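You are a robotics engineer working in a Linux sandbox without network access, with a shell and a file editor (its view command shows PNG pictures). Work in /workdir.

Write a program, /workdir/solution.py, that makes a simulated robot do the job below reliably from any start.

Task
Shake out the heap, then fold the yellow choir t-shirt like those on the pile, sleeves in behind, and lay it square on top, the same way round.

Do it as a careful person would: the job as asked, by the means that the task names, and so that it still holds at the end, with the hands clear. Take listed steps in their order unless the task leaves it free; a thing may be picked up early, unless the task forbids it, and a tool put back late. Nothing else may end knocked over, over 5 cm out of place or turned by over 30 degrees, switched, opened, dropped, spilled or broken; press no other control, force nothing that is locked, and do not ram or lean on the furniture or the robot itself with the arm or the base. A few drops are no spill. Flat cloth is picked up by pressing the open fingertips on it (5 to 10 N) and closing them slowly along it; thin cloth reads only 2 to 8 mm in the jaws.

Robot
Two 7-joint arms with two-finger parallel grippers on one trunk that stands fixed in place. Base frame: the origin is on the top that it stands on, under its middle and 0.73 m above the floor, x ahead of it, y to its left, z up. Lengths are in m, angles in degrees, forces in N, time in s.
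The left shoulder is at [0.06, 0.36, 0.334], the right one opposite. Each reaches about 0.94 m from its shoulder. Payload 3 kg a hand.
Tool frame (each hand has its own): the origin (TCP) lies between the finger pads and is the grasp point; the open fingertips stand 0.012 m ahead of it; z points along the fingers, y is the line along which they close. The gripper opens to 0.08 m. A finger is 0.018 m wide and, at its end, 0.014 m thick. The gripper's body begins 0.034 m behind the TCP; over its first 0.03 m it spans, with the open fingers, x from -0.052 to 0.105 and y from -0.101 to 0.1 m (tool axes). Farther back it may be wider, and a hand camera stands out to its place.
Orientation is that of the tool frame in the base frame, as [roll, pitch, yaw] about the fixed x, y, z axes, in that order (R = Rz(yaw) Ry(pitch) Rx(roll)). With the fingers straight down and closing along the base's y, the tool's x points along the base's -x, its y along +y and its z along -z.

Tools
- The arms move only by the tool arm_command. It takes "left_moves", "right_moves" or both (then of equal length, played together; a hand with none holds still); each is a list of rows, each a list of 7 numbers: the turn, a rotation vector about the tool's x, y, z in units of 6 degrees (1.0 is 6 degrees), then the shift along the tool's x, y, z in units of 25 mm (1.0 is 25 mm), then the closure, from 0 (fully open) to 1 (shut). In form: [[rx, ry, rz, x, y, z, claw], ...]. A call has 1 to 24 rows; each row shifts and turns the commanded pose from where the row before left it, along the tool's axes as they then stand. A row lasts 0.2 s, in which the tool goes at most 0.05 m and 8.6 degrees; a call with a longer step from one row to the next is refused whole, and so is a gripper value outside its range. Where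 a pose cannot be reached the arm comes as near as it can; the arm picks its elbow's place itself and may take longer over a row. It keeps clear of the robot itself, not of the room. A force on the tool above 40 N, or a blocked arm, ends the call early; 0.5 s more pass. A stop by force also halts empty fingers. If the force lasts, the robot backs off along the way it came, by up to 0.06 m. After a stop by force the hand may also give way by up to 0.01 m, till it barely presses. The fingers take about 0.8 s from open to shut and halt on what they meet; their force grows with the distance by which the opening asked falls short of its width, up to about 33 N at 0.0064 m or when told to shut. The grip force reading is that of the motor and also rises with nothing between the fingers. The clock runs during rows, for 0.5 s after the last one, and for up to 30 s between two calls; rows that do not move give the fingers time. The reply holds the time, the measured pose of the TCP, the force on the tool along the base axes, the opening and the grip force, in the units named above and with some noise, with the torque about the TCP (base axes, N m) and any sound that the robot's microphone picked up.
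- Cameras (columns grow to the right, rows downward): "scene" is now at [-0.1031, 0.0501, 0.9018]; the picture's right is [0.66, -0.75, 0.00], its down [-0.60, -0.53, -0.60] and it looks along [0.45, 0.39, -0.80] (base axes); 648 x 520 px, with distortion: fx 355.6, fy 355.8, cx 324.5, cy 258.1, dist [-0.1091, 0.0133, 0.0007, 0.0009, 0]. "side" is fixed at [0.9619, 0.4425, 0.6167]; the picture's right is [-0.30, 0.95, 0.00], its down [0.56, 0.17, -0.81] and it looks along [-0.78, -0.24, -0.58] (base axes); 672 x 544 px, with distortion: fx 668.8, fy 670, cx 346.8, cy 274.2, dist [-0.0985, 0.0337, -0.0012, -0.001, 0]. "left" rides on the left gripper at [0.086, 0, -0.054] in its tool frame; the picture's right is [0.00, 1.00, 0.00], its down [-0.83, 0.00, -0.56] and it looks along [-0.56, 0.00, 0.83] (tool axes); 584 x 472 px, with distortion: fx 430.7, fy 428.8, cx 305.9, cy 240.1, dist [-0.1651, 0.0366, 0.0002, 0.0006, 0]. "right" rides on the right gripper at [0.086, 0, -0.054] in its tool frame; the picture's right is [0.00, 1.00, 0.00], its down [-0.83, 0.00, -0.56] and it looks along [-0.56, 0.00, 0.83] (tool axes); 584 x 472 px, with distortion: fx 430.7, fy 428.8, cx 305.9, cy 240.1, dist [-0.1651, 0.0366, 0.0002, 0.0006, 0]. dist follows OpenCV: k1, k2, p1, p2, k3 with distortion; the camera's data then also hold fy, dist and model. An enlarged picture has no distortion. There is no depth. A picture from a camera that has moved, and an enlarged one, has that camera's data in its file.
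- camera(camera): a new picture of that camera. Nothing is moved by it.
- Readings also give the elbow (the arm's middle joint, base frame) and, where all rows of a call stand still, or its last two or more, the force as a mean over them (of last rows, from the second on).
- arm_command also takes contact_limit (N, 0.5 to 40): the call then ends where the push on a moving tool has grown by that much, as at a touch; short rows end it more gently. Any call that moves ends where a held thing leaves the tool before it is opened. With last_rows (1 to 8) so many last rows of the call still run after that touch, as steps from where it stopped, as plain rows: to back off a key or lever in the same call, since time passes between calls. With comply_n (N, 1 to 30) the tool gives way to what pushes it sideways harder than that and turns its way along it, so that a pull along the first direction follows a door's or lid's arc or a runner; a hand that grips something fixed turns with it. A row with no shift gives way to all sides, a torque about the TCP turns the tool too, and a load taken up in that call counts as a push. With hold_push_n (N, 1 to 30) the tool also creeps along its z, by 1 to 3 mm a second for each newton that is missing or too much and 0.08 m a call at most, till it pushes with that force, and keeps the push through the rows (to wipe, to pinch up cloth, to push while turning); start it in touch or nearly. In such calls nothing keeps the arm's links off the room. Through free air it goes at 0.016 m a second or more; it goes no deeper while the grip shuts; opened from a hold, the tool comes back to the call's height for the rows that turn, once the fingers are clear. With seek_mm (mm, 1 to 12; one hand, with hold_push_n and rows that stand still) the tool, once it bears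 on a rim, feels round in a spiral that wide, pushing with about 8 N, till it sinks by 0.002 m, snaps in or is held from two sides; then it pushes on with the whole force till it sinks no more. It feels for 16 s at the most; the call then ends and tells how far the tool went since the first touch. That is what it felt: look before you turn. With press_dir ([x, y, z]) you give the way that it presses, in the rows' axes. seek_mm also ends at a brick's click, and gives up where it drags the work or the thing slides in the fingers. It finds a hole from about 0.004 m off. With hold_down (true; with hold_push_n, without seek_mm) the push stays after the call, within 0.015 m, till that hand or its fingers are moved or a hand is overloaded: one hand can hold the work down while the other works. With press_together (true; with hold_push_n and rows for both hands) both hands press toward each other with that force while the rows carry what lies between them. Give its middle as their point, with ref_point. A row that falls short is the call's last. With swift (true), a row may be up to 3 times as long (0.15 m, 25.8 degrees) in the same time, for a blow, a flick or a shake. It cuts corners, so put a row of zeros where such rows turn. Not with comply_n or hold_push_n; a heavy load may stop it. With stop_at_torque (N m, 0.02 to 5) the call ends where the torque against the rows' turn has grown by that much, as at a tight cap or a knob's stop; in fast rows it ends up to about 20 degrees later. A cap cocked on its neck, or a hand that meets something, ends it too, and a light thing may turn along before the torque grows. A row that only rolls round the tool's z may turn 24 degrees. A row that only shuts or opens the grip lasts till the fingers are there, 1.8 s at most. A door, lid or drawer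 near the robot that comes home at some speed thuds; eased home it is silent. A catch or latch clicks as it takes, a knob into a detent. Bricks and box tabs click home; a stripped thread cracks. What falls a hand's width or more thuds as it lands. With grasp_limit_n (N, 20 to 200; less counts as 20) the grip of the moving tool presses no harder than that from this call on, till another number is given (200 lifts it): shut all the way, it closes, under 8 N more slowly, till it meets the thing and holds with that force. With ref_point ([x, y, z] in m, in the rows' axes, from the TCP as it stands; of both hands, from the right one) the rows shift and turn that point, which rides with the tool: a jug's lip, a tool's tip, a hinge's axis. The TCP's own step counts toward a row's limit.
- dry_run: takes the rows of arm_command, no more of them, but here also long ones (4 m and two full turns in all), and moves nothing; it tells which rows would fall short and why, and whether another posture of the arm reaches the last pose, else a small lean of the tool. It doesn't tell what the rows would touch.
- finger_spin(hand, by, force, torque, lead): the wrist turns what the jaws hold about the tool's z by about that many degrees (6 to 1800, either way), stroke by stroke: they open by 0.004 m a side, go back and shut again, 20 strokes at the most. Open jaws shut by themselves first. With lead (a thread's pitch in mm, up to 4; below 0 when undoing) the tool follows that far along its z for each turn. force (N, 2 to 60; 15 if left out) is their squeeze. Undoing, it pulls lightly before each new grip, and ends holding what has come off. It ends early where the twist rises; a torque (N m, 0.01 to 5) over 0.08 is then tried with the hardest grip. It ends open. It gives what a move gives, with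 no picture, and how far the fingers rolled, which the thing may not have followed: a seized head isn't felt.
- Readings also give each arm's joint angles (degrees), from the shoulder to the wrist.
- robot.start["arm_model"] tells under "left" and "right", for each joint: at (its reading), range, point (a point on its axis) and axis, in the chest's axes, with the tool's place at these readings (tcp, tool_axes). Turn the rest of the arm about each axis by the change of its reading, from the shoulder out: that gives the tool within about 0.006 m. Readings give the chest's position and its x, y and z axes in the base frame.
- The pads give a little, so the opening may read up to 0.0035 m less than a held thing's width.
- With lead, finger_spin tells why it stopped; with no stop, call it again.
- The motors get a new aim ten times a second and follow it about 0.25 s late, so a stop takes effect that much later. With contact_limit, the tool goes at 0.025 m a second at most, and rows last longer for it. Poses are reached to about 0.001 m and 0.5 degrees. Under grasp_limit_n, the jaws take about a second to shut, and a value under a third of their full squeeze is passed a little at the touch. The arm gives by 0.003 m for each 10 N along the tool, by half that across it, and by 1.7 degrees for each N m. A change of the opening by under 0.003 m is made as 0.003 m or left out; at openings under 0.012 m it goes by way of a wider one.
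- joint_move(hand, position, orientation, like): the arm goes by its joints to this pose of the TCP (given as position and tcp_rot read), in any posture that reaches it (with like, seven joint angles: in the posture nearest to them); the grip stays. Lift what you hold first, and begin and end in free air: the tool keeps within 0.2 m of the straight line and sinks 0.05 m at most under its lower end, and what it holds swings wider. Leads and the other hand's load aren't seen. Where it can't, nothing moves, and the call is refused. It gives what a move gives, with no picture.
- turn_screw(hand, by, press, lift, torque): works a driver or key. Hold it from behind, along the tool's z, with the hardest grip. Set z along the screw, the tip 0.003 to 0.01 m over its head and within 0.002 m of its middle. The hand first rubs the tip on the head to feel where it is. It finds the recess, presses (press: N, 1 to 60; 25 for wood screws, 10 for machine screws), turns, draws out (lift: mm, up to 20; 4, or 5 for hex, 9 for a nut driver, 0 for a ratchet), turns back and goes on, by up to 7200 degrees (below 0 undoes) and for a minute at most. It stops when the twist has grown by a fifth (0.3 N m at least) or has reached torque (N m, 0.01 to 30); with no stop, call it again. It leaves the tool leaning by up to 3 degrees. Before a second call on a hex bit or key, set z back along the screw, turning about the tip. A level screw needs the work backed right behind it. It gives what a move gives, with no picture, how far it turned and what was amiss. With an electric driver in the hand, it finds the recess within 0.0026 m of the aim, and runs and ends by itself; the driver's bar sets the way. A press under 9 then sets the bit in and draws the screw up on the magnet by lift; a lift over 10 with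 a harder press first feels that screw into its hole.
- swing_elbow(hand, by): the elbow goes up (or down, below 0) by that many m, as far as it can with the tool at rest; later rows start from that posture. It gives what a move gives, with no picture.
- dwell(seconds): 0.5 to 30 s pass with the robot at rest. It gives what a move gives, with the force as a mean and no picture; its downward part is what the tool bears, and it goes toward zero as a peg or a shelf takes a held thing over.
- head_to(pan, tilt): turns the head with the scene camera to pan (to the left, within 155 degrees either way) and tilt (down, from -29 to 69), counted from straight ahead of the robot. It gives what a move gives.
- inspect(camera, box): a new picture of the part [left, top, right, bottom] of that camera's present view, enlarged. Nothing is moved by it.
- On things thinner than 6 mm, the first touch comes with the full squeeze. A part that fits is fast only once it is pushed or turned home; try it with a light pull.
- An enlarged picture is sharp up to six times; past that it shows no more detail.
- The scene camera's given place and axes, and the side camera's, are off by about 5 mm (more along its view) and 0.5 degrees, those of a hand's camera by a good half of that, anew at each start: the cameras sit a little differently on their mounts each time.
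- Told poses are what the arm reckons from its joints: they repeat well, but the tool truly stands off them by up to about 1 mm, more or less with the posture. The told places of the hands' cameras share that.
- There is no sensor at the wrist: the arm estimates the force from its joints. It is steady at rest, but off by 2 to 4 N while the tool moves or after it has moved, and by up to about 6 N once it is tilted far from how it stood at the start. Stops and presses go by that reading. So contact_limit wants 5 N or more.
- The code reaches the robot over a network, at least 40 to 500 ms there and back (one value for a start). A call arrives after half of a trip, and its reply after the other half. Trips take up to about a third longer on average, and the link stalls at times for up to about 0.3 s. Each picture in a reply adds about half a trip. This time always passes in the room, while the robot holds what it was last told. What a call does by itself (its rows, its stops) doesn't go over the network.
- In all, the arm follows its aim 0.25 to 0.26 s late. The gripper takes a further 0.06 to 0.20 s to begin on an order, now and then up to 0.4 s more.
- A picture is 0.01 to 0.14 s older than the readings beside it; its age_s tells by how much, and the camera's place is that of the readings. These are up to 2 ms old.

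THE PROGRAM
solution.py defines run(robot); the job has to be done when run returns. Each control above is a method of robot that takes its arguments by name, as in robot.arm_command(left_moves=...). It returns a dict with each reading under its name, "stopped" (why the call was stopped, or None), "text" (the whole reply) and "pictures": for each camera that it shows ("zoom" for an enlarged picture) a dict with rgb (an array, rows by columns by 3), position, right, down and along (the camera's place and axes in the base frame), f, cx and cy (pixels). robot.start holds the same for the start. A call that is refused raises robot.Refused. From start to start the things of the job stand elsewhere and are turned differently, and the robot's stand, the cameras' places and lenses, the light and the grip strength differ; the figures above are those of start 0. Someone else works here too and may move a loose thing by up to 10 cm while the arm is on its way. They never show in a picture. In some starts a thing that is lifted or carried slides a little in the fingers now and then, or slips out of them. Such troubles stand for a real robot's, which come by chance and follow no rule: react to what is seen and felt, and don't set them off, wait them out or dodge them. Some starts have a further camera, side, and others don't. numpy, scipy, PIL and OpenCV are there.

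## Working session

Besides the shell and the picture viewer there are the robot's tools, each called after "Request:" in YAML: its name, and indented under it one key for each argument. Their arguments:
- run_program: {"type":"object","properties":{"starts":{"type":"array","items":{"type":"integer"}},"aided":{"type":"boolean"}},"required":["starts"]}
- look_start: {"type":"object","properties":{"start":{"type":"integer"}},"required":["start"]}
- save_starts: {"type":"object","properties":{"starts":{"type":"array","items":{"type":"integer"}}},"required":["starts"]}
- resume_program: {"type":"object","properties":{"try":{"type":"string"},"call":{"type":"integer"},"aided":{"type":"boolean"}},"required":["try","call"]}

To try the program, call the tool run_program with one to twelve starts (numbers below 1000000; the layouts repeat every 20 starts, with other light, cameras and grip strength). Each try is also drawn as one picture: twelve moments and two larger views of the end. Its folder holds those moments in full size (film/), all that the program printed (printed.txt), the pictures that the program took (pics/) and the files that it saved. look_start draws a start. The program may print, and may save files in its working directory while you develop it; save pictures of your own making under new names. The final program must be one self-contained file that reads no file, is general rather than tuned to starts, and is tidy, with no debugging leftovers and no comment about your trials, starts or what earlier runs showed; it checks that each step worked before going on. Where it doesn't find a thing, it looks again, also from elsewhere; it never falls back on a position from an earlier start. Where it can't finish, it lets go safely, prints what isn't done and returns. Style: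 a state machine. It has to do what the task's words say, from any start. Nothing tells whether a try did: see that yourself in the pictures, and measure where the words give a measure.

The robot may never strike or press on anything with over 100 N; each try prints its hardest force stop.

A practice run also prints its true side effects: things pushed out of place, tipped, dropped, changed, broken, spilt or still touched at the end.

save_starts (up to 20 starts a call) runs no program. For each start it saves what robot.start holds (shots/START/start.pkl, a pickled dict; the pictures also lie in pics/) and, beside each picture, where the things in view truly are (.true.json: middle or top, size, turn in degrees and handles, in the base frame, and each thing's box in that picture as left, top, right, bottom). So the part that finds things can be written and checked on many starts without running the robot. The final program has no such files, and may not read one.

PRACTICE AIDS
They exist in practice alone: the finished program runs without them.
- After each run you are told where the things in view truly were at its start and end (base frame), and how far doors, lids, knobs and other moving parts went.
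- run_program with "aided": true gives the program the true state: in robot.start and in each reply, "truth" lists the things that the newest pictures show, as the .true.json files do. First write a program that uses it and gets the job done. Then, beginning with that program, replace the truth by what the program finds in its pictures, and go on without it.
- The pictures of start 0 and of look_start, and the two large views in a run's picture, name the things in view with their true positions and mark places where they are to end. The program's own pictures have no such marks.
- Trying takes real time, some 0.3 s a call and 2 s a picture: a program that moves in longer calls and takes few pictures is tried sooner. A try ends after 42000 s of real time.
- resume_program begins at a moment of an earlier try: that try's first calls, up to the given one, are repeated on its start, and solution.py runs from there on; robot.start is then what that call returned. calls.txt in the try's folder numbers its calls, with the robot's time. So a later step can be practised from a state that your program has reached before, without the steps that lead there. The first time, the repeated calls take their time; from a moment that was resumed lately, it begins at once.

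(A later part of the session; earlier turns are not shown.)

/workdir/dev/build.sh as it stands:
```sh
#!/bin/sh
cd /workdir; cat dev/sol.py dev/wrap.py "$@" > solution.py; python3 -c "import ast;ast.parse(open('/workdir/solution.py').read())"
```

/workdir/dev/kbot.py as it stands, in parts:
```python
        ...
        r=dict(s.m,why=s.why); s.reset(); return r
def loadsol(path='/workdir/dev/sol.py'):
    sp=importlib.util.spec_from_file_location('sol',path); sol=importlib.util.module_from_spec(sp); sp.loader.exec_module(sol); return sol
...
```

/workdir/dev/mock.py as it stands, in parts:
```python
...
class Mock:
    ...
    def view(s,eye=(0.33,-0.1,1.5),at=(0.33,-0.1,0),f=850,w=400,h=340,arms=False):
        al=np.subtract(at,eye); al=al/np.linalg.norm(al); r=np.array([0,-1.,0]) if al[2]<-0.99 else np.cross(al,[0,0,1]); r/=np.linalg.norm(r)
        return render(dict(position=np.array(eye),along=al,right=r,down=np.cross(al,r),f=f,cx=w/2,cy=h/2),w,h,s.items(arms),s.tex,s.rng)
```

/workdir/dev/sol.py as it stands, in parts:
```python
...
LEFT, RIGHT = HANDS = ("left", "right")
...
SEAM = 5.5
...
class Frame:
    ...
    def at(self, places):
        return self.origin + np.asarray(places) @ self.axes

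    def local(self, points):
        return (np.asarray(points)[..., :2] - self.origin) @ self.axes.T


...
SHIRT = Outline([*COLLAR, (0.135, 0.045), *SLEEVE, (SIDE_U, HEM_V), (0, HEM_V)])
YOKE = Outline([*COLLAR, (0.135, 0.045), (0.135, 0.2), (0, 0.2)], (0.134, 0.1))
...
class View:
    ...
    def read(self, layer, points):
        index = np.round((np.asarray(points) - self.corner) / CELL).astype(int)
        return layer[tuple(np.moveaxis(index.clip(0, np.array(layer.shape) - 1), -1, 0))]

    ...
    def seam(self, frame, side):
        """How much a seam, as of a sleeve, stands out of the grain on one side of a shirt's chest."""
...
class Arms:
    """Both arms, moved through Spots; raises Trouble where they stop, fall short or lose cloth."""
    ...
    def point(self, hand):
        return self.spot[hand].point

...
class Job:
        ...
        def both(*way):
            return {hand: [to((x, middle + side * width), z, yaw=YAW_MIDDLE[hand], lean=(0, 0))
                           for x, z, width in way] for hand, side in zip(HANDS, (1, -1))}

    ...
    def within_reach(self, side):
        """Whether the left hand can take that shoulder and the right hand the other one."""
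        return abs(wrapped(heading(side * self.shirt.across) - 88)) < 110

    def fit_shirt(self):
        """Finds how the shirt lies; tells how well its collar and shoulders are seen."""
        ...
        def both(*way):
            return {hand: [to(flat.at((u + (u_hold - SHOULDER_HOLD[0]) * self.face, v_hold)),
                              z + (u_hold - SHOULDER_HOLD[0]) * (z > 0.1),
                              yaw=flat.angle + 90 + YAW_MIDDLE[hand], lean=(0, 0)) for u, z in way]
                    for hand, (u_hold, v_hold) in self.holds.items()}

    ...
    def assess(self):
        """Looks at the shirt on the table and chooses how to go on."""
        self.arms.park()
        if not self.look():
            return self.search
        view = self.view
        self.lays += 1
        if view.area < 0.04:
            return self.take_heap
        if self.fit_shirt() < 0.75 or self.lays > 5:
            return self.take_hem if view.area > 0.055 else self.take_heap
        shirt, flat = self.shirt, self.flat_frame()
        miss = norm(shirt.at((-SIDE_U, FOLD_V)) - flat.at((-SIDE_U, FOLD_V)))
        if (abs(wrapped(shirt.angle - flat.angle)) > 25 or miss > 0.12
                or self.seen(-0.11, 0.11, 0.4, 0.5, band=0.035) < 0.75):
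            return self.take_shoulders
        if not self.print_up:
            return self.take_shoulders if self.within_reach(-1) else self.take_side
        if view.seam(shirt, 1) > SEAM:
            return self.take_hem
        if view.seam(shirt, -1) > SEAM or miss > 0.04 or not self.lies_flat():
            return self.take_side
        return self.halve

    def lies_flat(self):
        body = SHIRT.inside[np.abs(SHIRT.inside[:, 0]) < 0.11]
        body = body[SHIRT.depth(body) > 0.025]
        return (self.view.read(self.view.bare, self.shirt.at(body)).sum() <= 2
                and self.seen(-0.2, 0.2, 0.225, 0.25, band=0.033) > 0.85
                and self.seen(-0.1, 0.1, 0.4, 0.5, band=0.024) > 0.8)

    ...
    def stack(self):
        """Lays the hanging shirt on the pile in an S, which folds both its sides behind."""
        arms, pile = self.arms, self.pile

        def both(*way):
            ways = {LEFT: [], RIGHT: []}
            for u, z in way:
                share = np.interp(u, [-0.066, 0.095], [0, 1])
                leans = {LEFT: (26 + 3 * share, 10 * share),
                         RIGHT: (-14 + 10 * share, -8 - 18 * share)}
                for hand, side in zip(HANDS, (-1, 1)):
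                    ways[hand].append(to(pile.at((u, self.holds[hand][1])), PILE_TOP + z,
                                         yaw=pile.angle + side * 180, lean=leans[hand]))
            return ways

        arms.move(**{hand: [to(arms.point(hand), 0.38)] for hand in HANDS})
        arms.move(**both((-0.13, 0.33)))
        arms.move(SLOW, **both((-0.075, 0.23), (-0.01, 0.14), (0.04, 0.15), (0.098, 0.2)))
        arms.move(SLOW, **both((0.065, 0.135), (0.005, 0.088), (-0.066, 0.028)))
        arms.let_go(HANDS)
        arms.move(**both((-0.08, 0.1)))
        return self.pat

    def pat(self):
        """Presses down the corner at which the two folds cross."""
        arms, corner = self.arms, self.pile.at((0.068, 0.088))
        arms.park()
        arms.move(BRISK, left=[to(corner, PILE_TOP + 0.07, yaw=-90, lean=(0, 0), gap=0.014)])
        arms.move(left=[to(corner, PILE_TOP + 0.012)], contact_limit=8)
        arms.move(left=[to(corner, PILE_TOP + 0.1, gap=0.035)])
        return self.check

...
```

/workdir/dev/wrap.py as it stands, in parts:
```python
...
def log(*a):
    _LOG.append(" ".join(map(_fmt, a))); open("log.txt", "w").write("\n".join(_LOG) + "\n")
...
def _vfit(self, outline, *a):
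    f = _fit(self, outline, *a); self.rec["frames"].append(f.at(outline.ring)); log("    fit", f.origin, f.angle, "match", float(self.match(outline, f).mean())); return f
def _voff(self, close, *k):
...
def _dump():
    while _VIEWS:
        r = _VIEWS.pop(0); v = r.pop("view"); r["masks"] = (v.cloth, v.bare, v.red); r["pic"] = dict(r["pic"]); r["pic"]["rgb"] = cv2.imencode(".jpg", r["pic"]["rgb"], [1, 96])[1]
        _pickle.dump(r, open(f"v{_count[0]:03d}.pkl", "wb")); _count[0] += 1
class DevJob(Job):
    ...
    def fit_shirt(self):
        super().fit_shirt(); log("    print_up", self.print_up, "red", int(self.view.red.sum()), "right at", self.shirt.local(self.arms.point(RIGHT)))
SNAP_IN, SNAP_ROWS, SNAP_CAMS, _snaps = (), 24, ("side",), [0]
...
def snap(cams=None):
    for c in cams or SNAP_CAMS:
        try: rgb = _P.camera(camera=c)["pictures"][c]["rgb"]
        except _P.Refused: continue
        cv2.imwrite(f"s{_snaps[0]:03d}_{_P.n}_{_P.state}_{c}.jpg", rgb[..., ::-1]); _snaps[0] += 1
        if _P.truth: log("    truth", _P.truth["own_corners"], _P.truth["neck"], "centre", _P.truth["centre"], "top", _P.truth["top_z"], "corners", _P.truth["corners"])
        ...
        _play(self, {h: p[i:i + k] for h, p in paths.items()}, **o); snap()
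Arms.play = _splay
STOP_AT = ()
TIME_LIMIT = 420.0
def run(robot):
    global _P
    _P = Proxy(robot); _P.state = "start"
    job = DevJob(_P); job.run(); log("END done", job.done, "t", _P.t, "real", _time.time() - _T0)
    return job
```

```bash
cd /workdir; python - <<'E'
p='dev/sol.py'; s=open(p).read()
def rep(a,b,n=1):
    global s
    assert s.count(a)==n,(s.count(a),a)
    s=s.replace(a,b)
rep("- 88)) < 110","- 82)) < 104")
rep('''        if not self.print_up:
            return self.take_shoulders if self.within_reach(-1) else self.take_side
        if view.seam(shirt, 1) > SEAM:
            return self.take_hem
        if view.seam(shirt, -1) > SEAM or miss > 0.04 or not self.lies_flat():
            return self.take_side
        return self.halve
''','''        if self.print_up and view.seam(shirt, 1) > SEAM:
            return self.take_hem
        if self.print_up and view.seam(shirt, -1) < SEAM and miss < 0.04 and self.lies_flat():
            return self.halve
        return self.take_side
''')
rep("[-0.066, 0.095], [0, 1]","[-0.074, 0.087], [0, 1]")
rep("both((-0.13, 0.33))","both((-0.138, 0.33))")
rep("both((-0.075, 0.23), (-0.01, 0.14), (0.04, 0.15), (0.098, 0.2))","both((-0.083, 0.23), (-0.018, 0.14), (0.032, 0.15), (0.09, 0.2))")
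rep("both((0.065, 0.135), (0.005, 0.088), (-0.066, 0.028))","both((0.057, 0.135), (-0.003, 0.088), (-0.074, 0.028))")
rep("both((-0.08, 0.1))","both((-0.088, 0.1))")
rep("self.pile.at((0.068, 0.088))","self.pile.at((0.062, 0.088))")
open(p,'w').write(s)
p='dev/wrap.py'; s=open(p).read()
rep("        super().fit_shirt(); log(\"    print_up\", self.print_up, \"red\", int(self.view.red.sum()), \"right at\", self.shirt.local(self.arms.point(RIGHT)))",
"        r = super().fit_shirt(); self.view.rec[\"frames\"] = [self.shirt.at(SHIRT.ring)]; log(\"    yoke\", float(r), self.shirt.origin, self.shirt.angle, \"print_up\", self.print_up, \"red\", int(self.view.red.sum()), \"seams\", self.view.seam(self.shirt, -1), self.view.seam(self.shirt, 1), \"right at\", self.shirt.local(self.arms.point(RIGHT))); return r")
rep("self.rec[\"frames\"].append(f.at(outline.ring)); log(","self.rec[\"frames\"].append(f.at(outline.ring)); outline in (YOKE, SHIRT) or log(")
rep("except _P.Refused: continue","except (_P.Refused, KeyError): continue")
rep("Arms.play = _splay\n","""Arms.play = _splay
_shake = Arms.shake
def _sshake(self, n):
    _shake(self, n)
    if _P.state == "lay_by_shoulders": snap(("side",) if "side" in _P.start["pictures"] else ("scene",))
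Arms.shake = _sshake
""")
rep("TIME_LIMIT = 420.0","TIME_LIMIT = 450.0")
rep("""r["masks"] = (v.cloth""","""r["masks"] = (v.cloth""")
open(p,'w').write(s)
E
cd dev; python keval.py "range(20)" F; cat mrun.py st.py; grep -n "def camera" -A8 mock.py
```

```text
Fhalve    meet    6@5 (5,6) own   60@5  wall   74@5  shelf   87@5  err    0@7  rate   32@16 l3  -11@11 r3  -48@6  jm 20
Ffold     meet    9@5 (5,6) own   98@5  wall   89@0  shelf  183@5  err    0@5  rate   26@5  l3   25@6  r3  -54@6  jm 66
Fstack    meet   13@5 (5,6) own   97@0  wall   52@5  shelf  105@0  err    0@16 rate   24@18 l3   27@5  r3   53@5  jm 0
Fpat      meet   42@13(8,9) own  113@10 wall  133@18 shelf  209@12 err    0@10 rate   18@10 l3  -21@6  r3    0@0  jm 40
Fpark3    meet  302@5 (5,1) own  113@10 wall  133@18 shelf  929@3  err    0@0  rate    0@0  l3    0@0  r3    0@0  jm 40
import sys,time,os,shutil,io,contextlib,importlib.util,traceback; os.environ['OPENBLAS_NUM_THREADS']='1'; sys.path.insert(0,'/workdir/dev')
from free import *
import cv2; cv2.setNumThreads(1)
def go(spec):
    n,seed,kw=spec; d=f'/tmp/m/r{n}_{seed}'; shutil.rmtree(d,ignore_errors=True); os.makedirs(d); os.chdir(d)
    sp=importlib.util.spec_from_file_location('sol','/workdir/solution.py'); sol=importlib.util.module_from_spec(sp); sp.loader.exec_module(sol)
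    kw=dict(kw); sol.TIME_LIMIT=kw.pop('limit',300); flat=kw.pop('flat',None); m=Mock(n,seed,heap=flat is None,**kw)
    if flat is not None:
        ymax=min(0.03,m.pc[1]-0.16); m.c.flat([0.30-0.21*ymax,ymax],-80,up=bool(flat)); m.idle(0.5); sol.DevJob.take_heap=lambda j,f=sol.DevJob.take_heap:f(j) if j.head else j.assess
    m.begin(); t=time.time(); out=io.StringIO()
    say=m.say
    def say2(*a):
        k=len(m.warn); say(*a)
        if len(m.warn)>k: sol.log('   !!',*a)
    m.say=say2; step=sol.DevJob.step
    def step2(job,state):
        try: pickle.dump((m,{k:v for k,v in job.__dict__.items() if k in('head','shift','table_edge','print_up','relays','holds')},job.pile and (job.pile.origin,job.pile.angle),job.shirt and (job.shirt.origin,job.shirt.angle)),open(f's_{state.__name__}.pkl','wb')) if 0 else 0
        finally: return step(job,state)
    with contextlib.redirect_stdout(out):
        try: sol.run(m)
        except Exception: traceback.print_exc(file=out)
    m.mat=lambda u,v:Free.mat(m,u,v); sc=Free.score(m)
    for k,e in enumerate(([0,0,1.5],[0.7,-1,0.6])): cv2.imwrite(f'x{k} {sc if k==0 else ""}.png',m.view(v3(m.pc,0.05)+e,v3(m.pc,0.05),f=1300,w=310,h=310)[...,::-1])
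    st=[l.split()[1] for l in open('log.txt') if l.startswith('==')]
    return f'--- {n},{seed} t={m.t:.0f} real={time.time()-t:.0f} {sc}\n'+' '.join(st)+'\n'+out.getvalue()[-1500:]
if __name__=='__main__':
    kw=eval(sys.argv[2]) if len(sys.argv)>2 else {}
    with Pool(2,maxtasksperchild=1) as p:
        for r in p.imap(go,[(n,s,kw) for n,s in eval(sys.argv[1])]): print(r,flush=True)
import pickle,re,sys,glob
for d in [x for a in sys.argv[1:] for x in sorted(glob.glob(f'/workdir/runs/{a}_start*' if '_' not in a else f'/workdir/runs/{a}'))]:
    C=pickle.load(open(d+'/calls.pkl','rb')); out=[]
    for l in open(d+'/log.txt'):
        m=re.match(r'== (\w+) after #(\d+) t=([\d.]+) holding=(.*)',l)
        if m:
            n=int(m[2]); c=[c for c in C if c[0]<=n and 'right_finger_gap' in c[3]]; g=''
            if c and m[1] in('lay','stack'):
                r=c[-1][3]; g='('+' '.join(f"{h[0]}{r[h+'_finger_gap']*1000:.1f}" for h in ('left','right') if h in m[4])+')'
            if m[1] not in('survey','take_second_corner','spread'): out.append(f"{m[1].replace('take_','')}#{n}{g}")
        if 'TROUBLE' in l: out.append('!!'+l.split('(',1)[1][:50].strip())
        if l.startswith('END'): out.append(l.strip())
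    print('---',d.split('/')[-1]); print(' '.join(out))
169:    def camera(s,camera):
170-        s.idle(0.1); p=s.pic(camera); s.idle(0.15); r=s.rep(); r['pictures']={camera:p}; return r
171-    def inspect(s,camera,box):
172-        s.idle(0.1); p=s.pic(camera,box); s.idle(0.15); r=s.rep(); r['pictures']={'zoom':p}; return r
173-    def view(s,eye=(0.33,-0.1,1.5),at=(0.33,-0.1,0),f=850,w=400,h=340,arms=False):
174-        al=np.subtract(at,eye); al=al/np.linalg.norm(al); r=np.array([0,-1.,0]) if al[2]<-0.99 else np.cross(al,[0,0,1]); r/=np.linalg.norm(r)
175-        return render(dict(position=np.array(eye),along=al,right=r,down=np.cross(al,r),f=f,cx=w/2,cy=h/2),w,h,s.items(arms),s.tex,s.rng)
```

```bash
cd /workdir; ls; ls dev; wc -l dev/sol.py; cat dev/build.sh; cat dev/wrap.py
```

```text
dev
pics
runs
shots
solution.py
start0
afeas.py
build.sh
cloth.py
collide.py
draw.py
e1.py
e2.py
e3.py
e4.py
e5.py
e6.py
e7.py
elb.py
extra.py
free.py
heaps
ink.py
jit.py
judge.py
kbot.py
keval.py
kin.py
kintest.py
lays.py
lg.py
lg.sh
lib0.py
lib1.py
m_scene0.png
m_scene1.png
m_side0.png
m_side1.png
matplotlib_free.py
mock.py
mock0.py
mrun.py
offs.py
rec.py
render.py
replay.py
res.py
sheet.py
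snaps.py
sol.py
sol_017.py
sol_018.py
sopt.py
spr.py
st.py
survey2.py
tips.py
tops.py
tops2.py
tops3.py
trace.py
v.png
v2.png
va.png
vb.png
vc.png
vis.py
wrap.py
1152 dev/sol.py
#!/bin/sh
cd /workdir; cat dev/sol.py dev/wrap.py "$@" > solution.py; python3 -c "import ast;ast.parse(open('/workdir/solution.py').read())"


# ================================================================ development wrapper
import time as _time, pickle as _pickle
_Q, _LOG, _VIEWS, _T0 = [], [], [], _time.time()
def _fmt(v):
    if isinstance(v, (np.ndarray, np.floating, float)): return str(np.round(v, 3).tolist())
    return str(v)
def log(*a):
    _LOG.append(" ".join(map(_fmt, a))); open("log.txt", "w").write("\n".join(_LOG) + "\n")
class Proxy:
    def __init__(s, r): s.r, s.start, s.Refused, s.n, s.t, s.truth = r, r.start, r.Refused, 0, r.start["time_s"], None
    def __getattr__(s, name):
        def call(**k):
            rep = getattr(s.r, name)(**k); s.n += 1; s.t = rep.get("time_s", s.t)
            T = rep.get("truth") or []; T = T if isinstance(T, list) else T["things"]
            T = [t for t in T if t["name"].startswith("yellow")]
            if name in ("camera", "inspect"): s.truth = T[0] if T else None
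            _Q.append((s.n, name, k, {a: b for a, b in rep.items() if a not in ("pictures", "truth")})); _pickle.dump(_Q, open("calls.pkl", "wb"))
            if name in ("arm_command", "joint_move", "swing_elbow"):
                hs = [h for h in HANDS if h + "_moves" in k or k.get("hand") == h]
                odd = [l[:170] for l in rep["text"].split("\n") if any(w in l for w in ("reach", "stopped", "leant", "thud", "touch", "slid"))]
                log(f"  #{s.n} t={s.t:.1f} r={_time.time()-_T0:.0f}", name[0], *[f"| {h[0]}{len(k.get(h+'_moves',''))} {np.round(rep[h+'_position'],3).tolist()} F{rep[h+'_contact_force']} g{rep[h+'_finger_gap']*1000:.1f} e{rep[h+'_elbow'][0]:.2f},{rep[h+'_elbow'][1]:.2f} q3={rep[h+'_joint angles'][2]:.0f}" for h in hs], *odd)
            return rep
        return call
_init, _fit, _off = View.__init__, View.fit, View.offset_to
def _vinit(self, picture, area, height=0.003, shift=(0.0, 0.0)):
    _init(self, picture, area, height, shift)
    self.rec = dict(pic=picture, area=area, height=height, shift=np.array(shift), frames=[], marks=[], label=f"#{_P.n} {_P.t:.0f}s {_P.state}", truth=_P.truth, view=self)
    _VIEWS.append(self.rec)
def _vfit(self, outline, *a):
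    f = _fit(self, outline, *a); self.rec["frames"].append(f.at(outline.ring)); outline in (YOKE, SHIRT) or log("    fit", f.origin, f.angle, "match", float(self.match(outline, f).mean())); return f
def _voff(self, close, *k):
    r = _off(self, close, *k); log("    offset", r[0], "agree", r[1]); close.rec["marks"].append(close.points.mean((0, 1)) + r[0]); return r
View.__init__, View.fit, View.offset_to = _vinit, _vfit, _voff
_count = [0]
def _dump():
    while _VIEWS:
        r = _VIEWS.pop(0); v = r.pop("view"); r["masks"] = (v.cloth, v.bare, v.red); r["pic"] = dict(r["pic"]); r["pic"]["rgb"] = cv2.imencode(".jpg", r["pic"]["rgb"], [1, 96])[1]
        _pickle.dump(r, open(f"v{_count[0]:03d}.pkl", "wb")); _count[0] += 1
class DevJob(Job):
    def step(self, state):
        _P.state = state.__name__; log(f"== {state.__name__} after #{_P.n} t={_P.t:.1f} holding={sorted(self.arms.holding)}")
        if state.__name__ in ("pat", "check"): snap()
        if state.__name__ in STOP_AT: self.done = True; return None
        try: return state()
        except Exception as e:
            log("   TROUBLE", repr(e)); raise
        finally: _dump()
    def look(self, *a):
        r = super().look(*a); t = _P.truth
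        log("    look", r, "area", float(self.view.area), "edge", self.table_edge, "shift", self.shift, *(("truth", t["own_corners"], "neck", t["neck"], "open", t["lies_open"]) if t else ())); return r
    def pinch(self, **p):
        for h, q in p.items(): log("    pinch", h, q.place, "yaw", float(q.yaw)); self.view.rec["marks"].append(q.place)
        return super().pinch(**p)
    def hanging_length(self, top):
        r = super().hanging_length(top); t = _P.truth; log("    length", r, *((t["own_corners"],) if t else ())); return r
    def seen(self, *a, **k):
        r = super().seen(*a, **k); log("    seen", a[:4], r); return r
    def fit_shirt(self):
        r = super().fit_shirt(); self.view.rec["frames"] = [self.shirt.at(SHIRT.ring)]; log("    yoke", float(r), self.shirt.origin, self.shirt.angle, "print_up", self.print_up, "red", int(self.view.red.sum()), "seams", self.view.seam(self.shirt, -1), self.view.seam(self.shirt, 1), "right at", self.shirt.local(self.arms.point(RIGHT))); return r
SNAP_IN, SNAP_ROWS, SNAP_CAMS, _snaps = (), 24, ("side",), [0]
_play = Arms.play
def snap(cams=None):
    for c in cams or SNAP_CAMS:
        try: rgb = _P.camera(camera=c)["pictures"][c]["rgb"]
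        except (_P.Refused, KeyError): continue
        cv2.imwrite(f"s{_snaps[0]:03d}_{_P.n}_{_P.state}_{c}.jpg", rgb[..., ::-1]); _snaps[0] += 1
        if _P.truth: log("    truth", _P.truth["own_corners"], _P.truth["neck"], "centre", _P.truth["centre"], "top", _P.truth["top_z"], "corners", _P.truth["corners"])
def _splay(self, paths, **o):
    if _P.state not in SNAP_IN or not self.holding: return _play(self, paths, **o)
    n = len(next(iter(paths.values()))); k = int(np.ceil(n / np.ceil(n / SNAP_ROWS)))
    for i in range(0, n, k):
        _play(self, {h: p[i:i + k] for h, p in paths.items()}, **o); snap()
Arms.play = _splay
_shake = Arms.shake
def _sshake(self, n):
    _shake(self, n)
    if _P.state == "lay_by_shoulders": snap(("side",) if "side" in _P.start["pictures"] else ("scene",))
Arms.shake = _sshake
STOP_AT = ()
TIME_LIMIT = 450.0
def run(robot):
    global _P
    _P = Proxy(robot); _P.state = "start"
    job = DevJob(_P); job.run(); log("END done", job.done, "t", _P.t, "real", _time.time() - _T0)
    return job
```

```bash
cd /workdir; sed -n 1,420p dev/sol.py
```

```text
"""Shake out a heaped t-shirt, fold it like those on the pile and lay it square on top.

The lowest point of a hanging shirt is one of its corners. The hands pass the shirt from corner to
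corner and shake it until they hold a shoulder and a hem corner, and lay it out flat, print up. They
fold the lower half under the upper one, take it up along one side fold, so that this side hangs
behind, and lay it on the pile in an S, which puts the other side behind too.

Places on a shirt are (u, v): u across from its middle line, v along it from the top of the collar.
"""

from contextlib import suppress
from typing import NamedTuple

import cv2
import numpy as np
from scipy.ndimage import binary_fill_holes
from scipy.spatial.transform import Rotation

LEFT, RIGHT = HANDS = ("left", "right")
SHOULDER_OF = {LEFT: np.array([0.06, 0.36]), RIGHT: np.array([0.06, -0.36])}
YAW_MIDDLE = {LEFT: -90.0, RIGHT: 90.0}
REST_TWIST = {LEFT: -15.0, RIGHT: -25.0}  # an upper arm twists the other way as it swings inward
UPPER_ARM, FOREARM = 0.3266, 0.3928
FINGERS_DOWN = Rotation.from_euler("y", 180, degrees=True)
FULL_GAP = 0.08
LAYER = 0.0019  # gap of the jaws for each pinched layer
TOUCH_Z = 0.017  # the open fingertips are about to touch flat cloth
HOVER_Z = 0.11
TIME_LIMIT = 900.0

CELL = 0.002
WORK_HEAD = (0, 56)
WORK_BOX = [225, 195, 540, 447]
WORK_AREA = ((0.06, -0.58), (0.62, 0.20))
WHOLE_TABLE = ((0.0, -0.60), (0.64, 0.88))

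PILE_TOP = 0.048
PILE_HALF = np.array([0.0945, 0.1145])
HEM_V = 0.438
FOLD_V = 0.232
SIDE_U = 0.157
FOLD_U = 0.085
SHOULDER_HOLD = np.array([0.128, 0.053])
HEM_HOLD = np.array([0.147, 0.429])
SEAM = 5.5


class Trouble(Exception):
    """A step did not work out."""


class Overload(Trouble):
    """A move was stopped."""


# ---------------------------------------------------------------- geometry


def norm(vector):
    return np.linalg.norm(vector, axis=-1)


def unit(vector):
    return np.asarray(vector, float) / max(norm(vector), 1e-9)


def heading(vector):
    return float(np.degrees(np.arctan2(vector[1], vector[0])))


def wrapped(angle, middle=0.0, period=360.0):
    return (angle - middle + period / 2) % period - period / 2 + middle


class Frame:
    """A place and direction on the table; `along` runs from a shirt's collar to its hem."""

    def __init__(self, origin, angle):
        self.origin = np.array(origin[:2], float)
        self.angle = wrapped(float(angle))
        self.along = np.array([np.cos(np.radians(angle)), np.sin(np.radians(angle))])
        self.across = np.array([-self.along[1], self.along[0]])
        self.axes = np.array([self.across, self.along])

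    def at(self, places):
        return self.origin + np.asarray(places) @ self.axes

    def local(self, points):
        return (np.asarray(points)[..., :2] - self.origin) @ self.axes.T


class Outline:
    """A symmetric shape, given by its half: points within it, and on the firm part of its rim."""

    def __init__(self, half, firm_within=(1.0, 1.0)):
        half = np.array(half)
        self.ring = np.vstack([half, half[-2::-1] * [-1, 1]])
        rim, normals = [], []
        for start, end in zip(self.ring, self.ring[1:]):
            count = max(1, round(norm(end - start) / 0.01))
            rim += [start + (end - start) * (k + 0.5) / count for k in range(count)]
            normals += [unit(end - start)[::-1] * [1, -1]] * count
        firm = (np.abs(rim) < firm_within).all(1)
        self.rim, self.normals = np.array(rim)[firm], np.array(normals)[firm]
        self.middle = (self.ring.min(0) + self.ring.max(0)) / 2
        grid = self.middle + np.mgrid[-12:13, -12:13].reshape(2, -1).T * 0.025
        self.inside = grid[self.depth(grid) > 0]

    def depth(self, places):
        """How far the places lie within the shape."""
        ring = self.ring.astype(np.float32)
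        return np.array([cv2.pointPolygonTest(ring, tuple(map(float, p)), True) for p in places])


COLLAR = [(0, 0.016), (0.03, 0.011), (0.051, 0)]
SLEEVE = [(0.247, 0.11), (0.203, 0.194), (0.160, 0.178)]
SHIRT = Outline([*COLLAR, (0.135, 0.045), *SLEEVE, (SIDE_U, HEM_V), (0, HEM_V)])
YOKE = Outline([*COLLAR, (0.135, 0.045), (0.135, 0.2), (0, 0.2)], (0.134, 0.1))
HALVED = Outline([*COLLAR, (0.092, 0.022), (0.155, 0.045), (0.155, FOLD_V), (0, FOLD_V)], (0.11, 1))
FOLDED = Outline([(0, -0.103), (0.03, -0.105), (0.05, -0.112), (0.065, -0.095), (0.089, -0.084),
                  (0.089, 0.1), (0.08, 0.109), (0, 0.109)])


# ---------------------------------------------------------------- seeing


def project(picture, points):
    """Columns and rows at which a picture shows the points; -1 where it cannot."""
    offset = np.float32(points - np.asarray(picture["position"]))
    x, y, depth = (offset @ np.float32(picture[axis]) for axis in ("right", "down", "along"))
    x, y = x / np.maximum(depth, 0.01), y / np.maximum(depth, 0.01)
    r2 = x * x + y * y
    if picture.get("dist") is not None:
        k1, k2, p1, p2, k3 = picture["dist"]
        radial = 1 + r2 * (k1 + r2 * (k2 + r2 * k3))
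        x, y = (x * radial + 2 * p1 * x * y + p2 * (r2 + 2 * x * x),
                y * radial + 2 * p2 * x * y + p1 * (r2 + 2 * y * y))
    columns = picture["f"] * x + picture["cx"]
    rows = picture.get("fy", picture["f"]) * y + picture["cy"]
    return [np.float32(np.where((depth > 0.01) & (r2 < 2.2), v, -1)) for v in (columns, rows)]


def classify(picture, points):
    """Which of the points look like yellow cloth and green table, and how red they are."""
    image = cv2.GaussianBlur(picture["rgb"].astype(np.float32), (0, 0), 0.8)
    r, g, b = cv2.split(cv2.remap(image, *project(picture, points), cv2.INTER_LINEAR))
    warm = (g - b) / (r + g + b + 2)
    yellow = (warm > 0.18) & (r > 0.95 * g) & (g > 0.66 * r) & (r > 20)
    green = (g > 1.08 * r + 1) & (g > 1.08 * b) & (g > 12)
    return yellow, green, (r + 12) / (g + 12) * (r > 60)


def morph(mask, operation, size):
    kernel = cv2.getStructuringElement(cv2.MORPH_ELLIPSE, (size, size))
    return cv2.morphologyEx(mask.astype(np.uint8), operation, kernel) > 0


def pieces(mask, least):
    """The connected parts of a mask with at least that area, largest first."""
    _, labels, stats, _ = cv2.connectedComponentsWithStats(mask.astype(np.uint8))
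    areas = stats[1:, cv2.CC_STAT_AREA] * CELL ** 2
    return [labels == k + 1 for k in np.argsort(-areas) if areas[k] >= least]


class View:
    """A picture laid onto a level plane: where it shows cloth, bare table and red print."""

    def __init__(self, picture, area, height=0.003, shift=(0.0, 0.0)):
        self.picture, self.height, self.shift = picture, height, shift
        self.corner = np.array(area[0])
        size = np.round((area[1] - self.corner) / CELL).astype(int) + 1
        self.points = self.corner + CELL * np.moveaxis(np.indices(size), 0, -1)
        cloth, self.bare, redness = classify(
            picture, np.dstack([self.points - shift, np.full(size, height)]))
        cloth = morph(cloth, cv2.MORPH_OPEN, 3)
        self.cloth = binary_fill_holes(morph(cloth, cv2.MORPH_CLOSE, 7)) & ~self.bare
        usual = np.percentile(redness[cloth], 70) if cloth.any() else np.inf
        self.red = (redness > 1.13 * usual) & morph(self.cloth, cv2.MORPH_ERODE, 7)

    def forget(self, part):
        self.cloth, self.bare, self.red = (m & ~part for m in (self.cloth, self.bare, self.red))

    def leave_out(self, pile, margin):
        self.forget((np.abs(pile.local(self.points)) < PILE_HALF + margin).all(-1))

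    def keep_largest(self):
        """Keeps the largest piece of cloth alone and tells whether there is one."""
        found = pieces(self.cloth, 0.002)
        self.cloth = found[0] if found else np.zeros_like(self.cloth)
        self.red &= self.cloth
        return bool(found)

    @property
    def area(self):
        return self.cloth.sum() * CELL ** 2

    @property
    def sign(self):
        return np.float32(self.cloth) - np.float32(self.bare)

    def read(self, layer, points):
        index = np.round((np.asarray(points) - self.corner) / CELL).astype(int)
        return layer[tuple(np.moveaxis(index.clip(0, np.array(layer.shape) - 1), -1, 0))]

    def edge(self, point, outward, span=0.03):
        """Where the cloth ends on the line through a point; the point itself if it does not."""
        line = point + np.outer(np.arange(-span, span, CELL / 2), outward)
        on = np.flatnonzero(self.read(self.cloth, line))
        return line[on[-1]] if len(on) and on[-1] < len(line) - 1 else point

    def tip(self, outward, near=None, radius=0.05):
        """The cloth's outermost point in a direction, and the way from there into the cloth."""
        cloth = self.points[self.cloth]
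        among = cloth if near is None else cloth[norm(cloth - near) < radius]
        if len(among) < 20:
            raise Trouble("there is no corner to take")
        reach = among @ outward
        tip = among[reach > reach.max() - 0.003].mean(0)
        tip = among[np.argmin(norm(among - tip))]
        return tip, unit(cloth[norm(cloth - tip) < 0.05].mean(0) - tip)

    def match(self, outline, frame, band=0.009):
        """For each point of the rim: 1 where the cloth ends there, about 0 where it does not."""
        inner, outer = (self.read(self.sign, frame.at(outline.rim + side * band * outline.normals))
                        for side in (-1, 1))
        return (inner - outer) / 2

    def seam(self, frame, side):
        """How much a seam, as of a sleeve, stands out of the grain on one side of a shirt's chest."""
        places = np.moveaxis(np.mgrid[58:104, 48:222], 0, -1) * (0.001 * side, 0.001)
        points = np.dstack([frame.at(places) - self.shift, np.full(places.shape[:2], self.height)])
        patch = cv2.remap(self.picture["rgb"], *project(self.picture, points), cv2.INTER_CUBIC)
        shade = np.log(patch[..., :2].sum(-1, dtype=np.float32) + 10)
        responses = []
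        for angle in range(0, 180, 10):
            across, along = Frame((0, 0), angle).local(np.mgrid[-14:15, -14:15].T).T
            wide, thin = (np.exp(-(along / 7) ** 2 / 2 - (across / s) ** 2 / 2) for s in (2.2, 1.3))
            responses.append(cv2.filter2D(shade, -1, wide / wide.sum() - thin / thin.sum()))
        lines = np.max(responses, 0)[12:-12, 12:-12]
        return float(np.median(lines.max(1)) / np.median(lines))

    def fit(self, outline, middle, angle, turn, slide):
        """The frame in which an outline best covers the cloth and follows its edges."""
        pad = int((slide + 0.42) / CELL)
        sign = np.pad(self.sign, pad)
        cover = np.pad(np.float32(self.cloth), pad).ravel()
        strides = np.array([sign.shape[1], 1])

        def index(offsets):
            return np.round(offsets / CELL).astype(np.int32) @ strides

        def search(field, band, middle, angles, shifts, thin):
            rim, normals = outline.rim[::thin] - outline.middle, outline.normals[::thin]
            starts = index(middle + shifts - self.corner + pad * CELL)[:, None]
            best = []
            for angle in angles:
                axes = Frame((0, 0), angle).axes
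                inner, outer = (field.take(starts + index((rim + side * band * normals) @ axes),
                                           mode="clip").sum(1) for side in (-1, 1))
                covered = cover.take(starts + index((outline.inside - outline.middle) @ axes),
                                     mode="clip").sum(1)
                score = (inner - outer) * 0.005 * thin + covered * 0.005
                best.append((score.max(), angle, middle + shifts[score.argmax()]))
            return best

        def grid(step, count):
            return np.mgrid[-count:count + 1, -count:count + 1].reshape(2, -1).T * step

        coarse, medium, fine = (cv2.GaussianBlur(sign, (0, 0), s).ravel() for s in (3, 2, 1.2))
        rough = search(coarse, 0.014, np.asarray(middle), angle + np.arange(-turn, turn + 1, 5),
                       grid(0.012, round(slide / 0.012)), 2)
        polished = []
        for _, angle, middle in sorted(rough, key=lambda entry: -entry[0])[:8]:
            for field, band, turns, step in ((medium, 0.008, 1.5, 0.004), (fine, 0.005, 0.5, 0.002)):
                score, angle, middle = max(
                    search(field, band, middle, angle + turns * np.arange(-2, 3), grid(step, 2), 1),
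                    key=lambda entry: entry[0])
            polished.append((score, angle, middle))
        _, angle, middle = max(polished, key=lambda entry: entry[0])
        return Frame(Frame(middle, angle).at(-outline.middle), angle)

    def offset_to(self, close_up, span):
        """The shift that lays this view onto a close-up, and the share in which they then agree."""
        steps = round(span / CELL)
        size = np.array(close_up.cloth.shape) + 2 * steps
        around = close_up.corner + CELL * (np.moveaxis(np.indices(size), 0, -1) - steps)
        wide, near = self.read(self.sign, around), close_up.sign
        agree = cv2.matchTemplate(wide, near, cv2.TM_CCORR)
        known = cv2.matchTemplate(np.abs(wide), np.abs(near), cv2.TM_CCORR)
        if known[steps, steps] < 0.2 * near.size:
            return np.zeros(2), 1.0
        share = 0.5 + 0.5 * agree / np.maximum(known, 1)
        shifts = CELL * (steps - np.moveaxis(np.indices(share.shape), 0, -1))
        best = np.unravel_index(np.argmax(share - 0.8 * norm(shifts)), share.shape)
        return shifts[best], float(share[best])


def find_pile(view, middle, angle, turn, slide):
    """The pile's frame, from its middle, and the share of its rim that is seen there."""
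    view.bare = ~view.cloth
    pile = view.fit(FOLDED, middle, angle, turn, slide)
    return pile, float(view.match(FOLDED, pile).mean())


def print_place(view, frame, half):
    """Where the red print lies within a box about the frame's origin, or None."""
    red = frame.local(view.points[view.red])
    red = red[(np.abs(red) < half).all(1)]
    return red.mean(0) if len(red) >= 15 else None


# ---------------------------------------------------------------- moving


class Pace(NamedTuple):
    step: float
    turn: float


SLOW, STEADY, BRISK, SWIFT = Pace(0.026, 6), Pace(0.046, 8), Pace(0.075, 14), Pace(0.11, 22)


class Spot(NamedTuple):
    """A hand's pose: `lean` is the way and angle by which its wrist leans from upright."""
    point: np.ndarray
    yaw: float
    lean: np.ndarray
    gap: float


def to(place=None, z=None, **changes):
    """The changes that make a hand's next Spot."""
    if place is not None:
        changes["point"] = np.array([place[0], place[1], z], float)
    if "lean" in changes:
        changes["lean"] = np.array(changes["lean"], float)
    return changes


def bow(hand, point):
    """The lean that keeps the wrist clear of its own shoulder, and adds reach far from it."""
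    out = point[:2] - SHOULDER_OF[hand]
    stretch = np.hypot(norm(out), 1.1 * max(point[2] - 0.1, 0))
    near = np.interp(norm(out), [0.12, 0.19, 0.31], [45, 30, 0])
    return unit(out) * (near - np.interp(stretch, [0.76, 0.99], [0, 50]))


def levelled(hand, place, yaw, lean=(0.0, 0.0)):
    """The lean with which both fingertips meet the table together."""
    closing = Frame((0, 0), yaw).across
    return lean - closing * ((lean + bow(hand, np.r_[place, 0])) @ closing)


def rotations(hand, spots):
    leans = np.array([s.lean + bow(hand, s.point) for s in spots])
    tilts = Rotation.from_rotvec(np.radians(leans) @ [[0, 1, 0], [-1, 0, 0]])
    return tilts * Rotation.from_euler("z", [[s.yaw] for s in spots], degrees=True) * FINGERS_DOWN


def posture(hand, spot, twist):
    """Joint angles that about reach a spot, with the elbow over the arm."""
    out = spot.point[:2] - SHOULDER_OF[hand]
    lean = np.radians((spot.lean + bow(hand, spot.point)) @ unit(out))
    wrist = (norm(out) + 0.21 * np.sin(lean) - 0.088 * np.cos(lean),
             spot.point[2] + 0.21 * np.cos(lean) + 0.088 * np.sin(lean) - 0.334)
    span = min(norm(wrist), 0.71)
    at_shoulder, at_wrist = (np.degrees(np.arccos((span ** 2 + a ** 2 - b ** 2) / (2 * a * span)))
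                             for a, b in ((UPPER_ARM, FOREARM), (FOREARM, UPPER_ARM)))
    shoulder, elbow = 75.4 - heading(wrist) - at_shoulder, 26.8 + at_shoulder + at_wrist
    side = 1 if hand == RIGHT else -1
    return [side * heading(out) - twist, shoulder, twist, elbow, 0.0,
            180 - shoulder - elbow - np.degrees(lean), side * (heading(out) - spot.yaw)]


def rows_through(hand, spots):
    """The rows of arm_command that lead from the first spot through the others."""
    turned = rotations(hand, spots)
    back = turned[:-1].inv()
    shifts = back.apply(np.diff([s.point for s in spots], axis=0))
    claws = np.clip([1 - s.gap / FULL_GAP for s in spots[1:]], 0, 1)
    return np.c_[np.degrees((back * turned[1:]).as_rotvec()) / 6, shifts / 0.025, claws]


def between(start, goal, count):
    return [Spot(*(a + (b - a) * k / count for a, b in zip(start, goal))) for k in range(count + 1)]


class Arms:
    """Both arms, moved through Spots; raises Trouble where they stop, fall short or lose cloth."""

    def __init__(self, robot):
        self.robot = robot
        self.reading = robot.start
        self.spot = {hand: self.measured(hand, self.gap(hand)) for hand in HANDS}
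        self.holding = {hand for hand in HANDS if 0.4 * LAYER < self.gap(hand) < 0.015}
        for hand in self.holding:
            self.spot[hand] = self.spot[hand]._replace(gap=0.0)

    def gap(self, hand):
        return self.reading[f"{hand}_finger_gap"]

    def point(self, hand):
        return self.spot[hand].point

    def measured(self, hand, gap):
        point = np.array(self.reading[f"{hand}_position"], float)
        turned = Rotation.from_euler("xyz", self.reading[f"{hand}_tcp_rot"], degrees=True)
        up = turned.apply([0, 0, -1])
        lean = unit(up[:2]) * np.degrees(np.arccos(np.clip(up[2], -1, 1)))
        upright = Rotation.from_rotvec(np.radians([lean[1], -lean[0], 0])) * turned
        yaw = wrapped(heading(upright.apply([-1, 0, 0])), YAW_MIDDLE[hand])
        return Spot(point, yaw, lean - bow(hand, point), gap)

    def play(self, paths, **options):
        """Plays one row for each spot of the paths, which are equally long."""
        for first in range(0, len(next(iter(paths.values()))), 24):
            part = {hand: path[first:first + 24] for hand, path in paths.items()}
            moves = {f"{hand}_moves": rows_through(hand, [self.spot[hand], *path]).tolist()
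                     for hand, path in part.items()}
            self.reading = self.robot.arm_command(**moves, **options)
```

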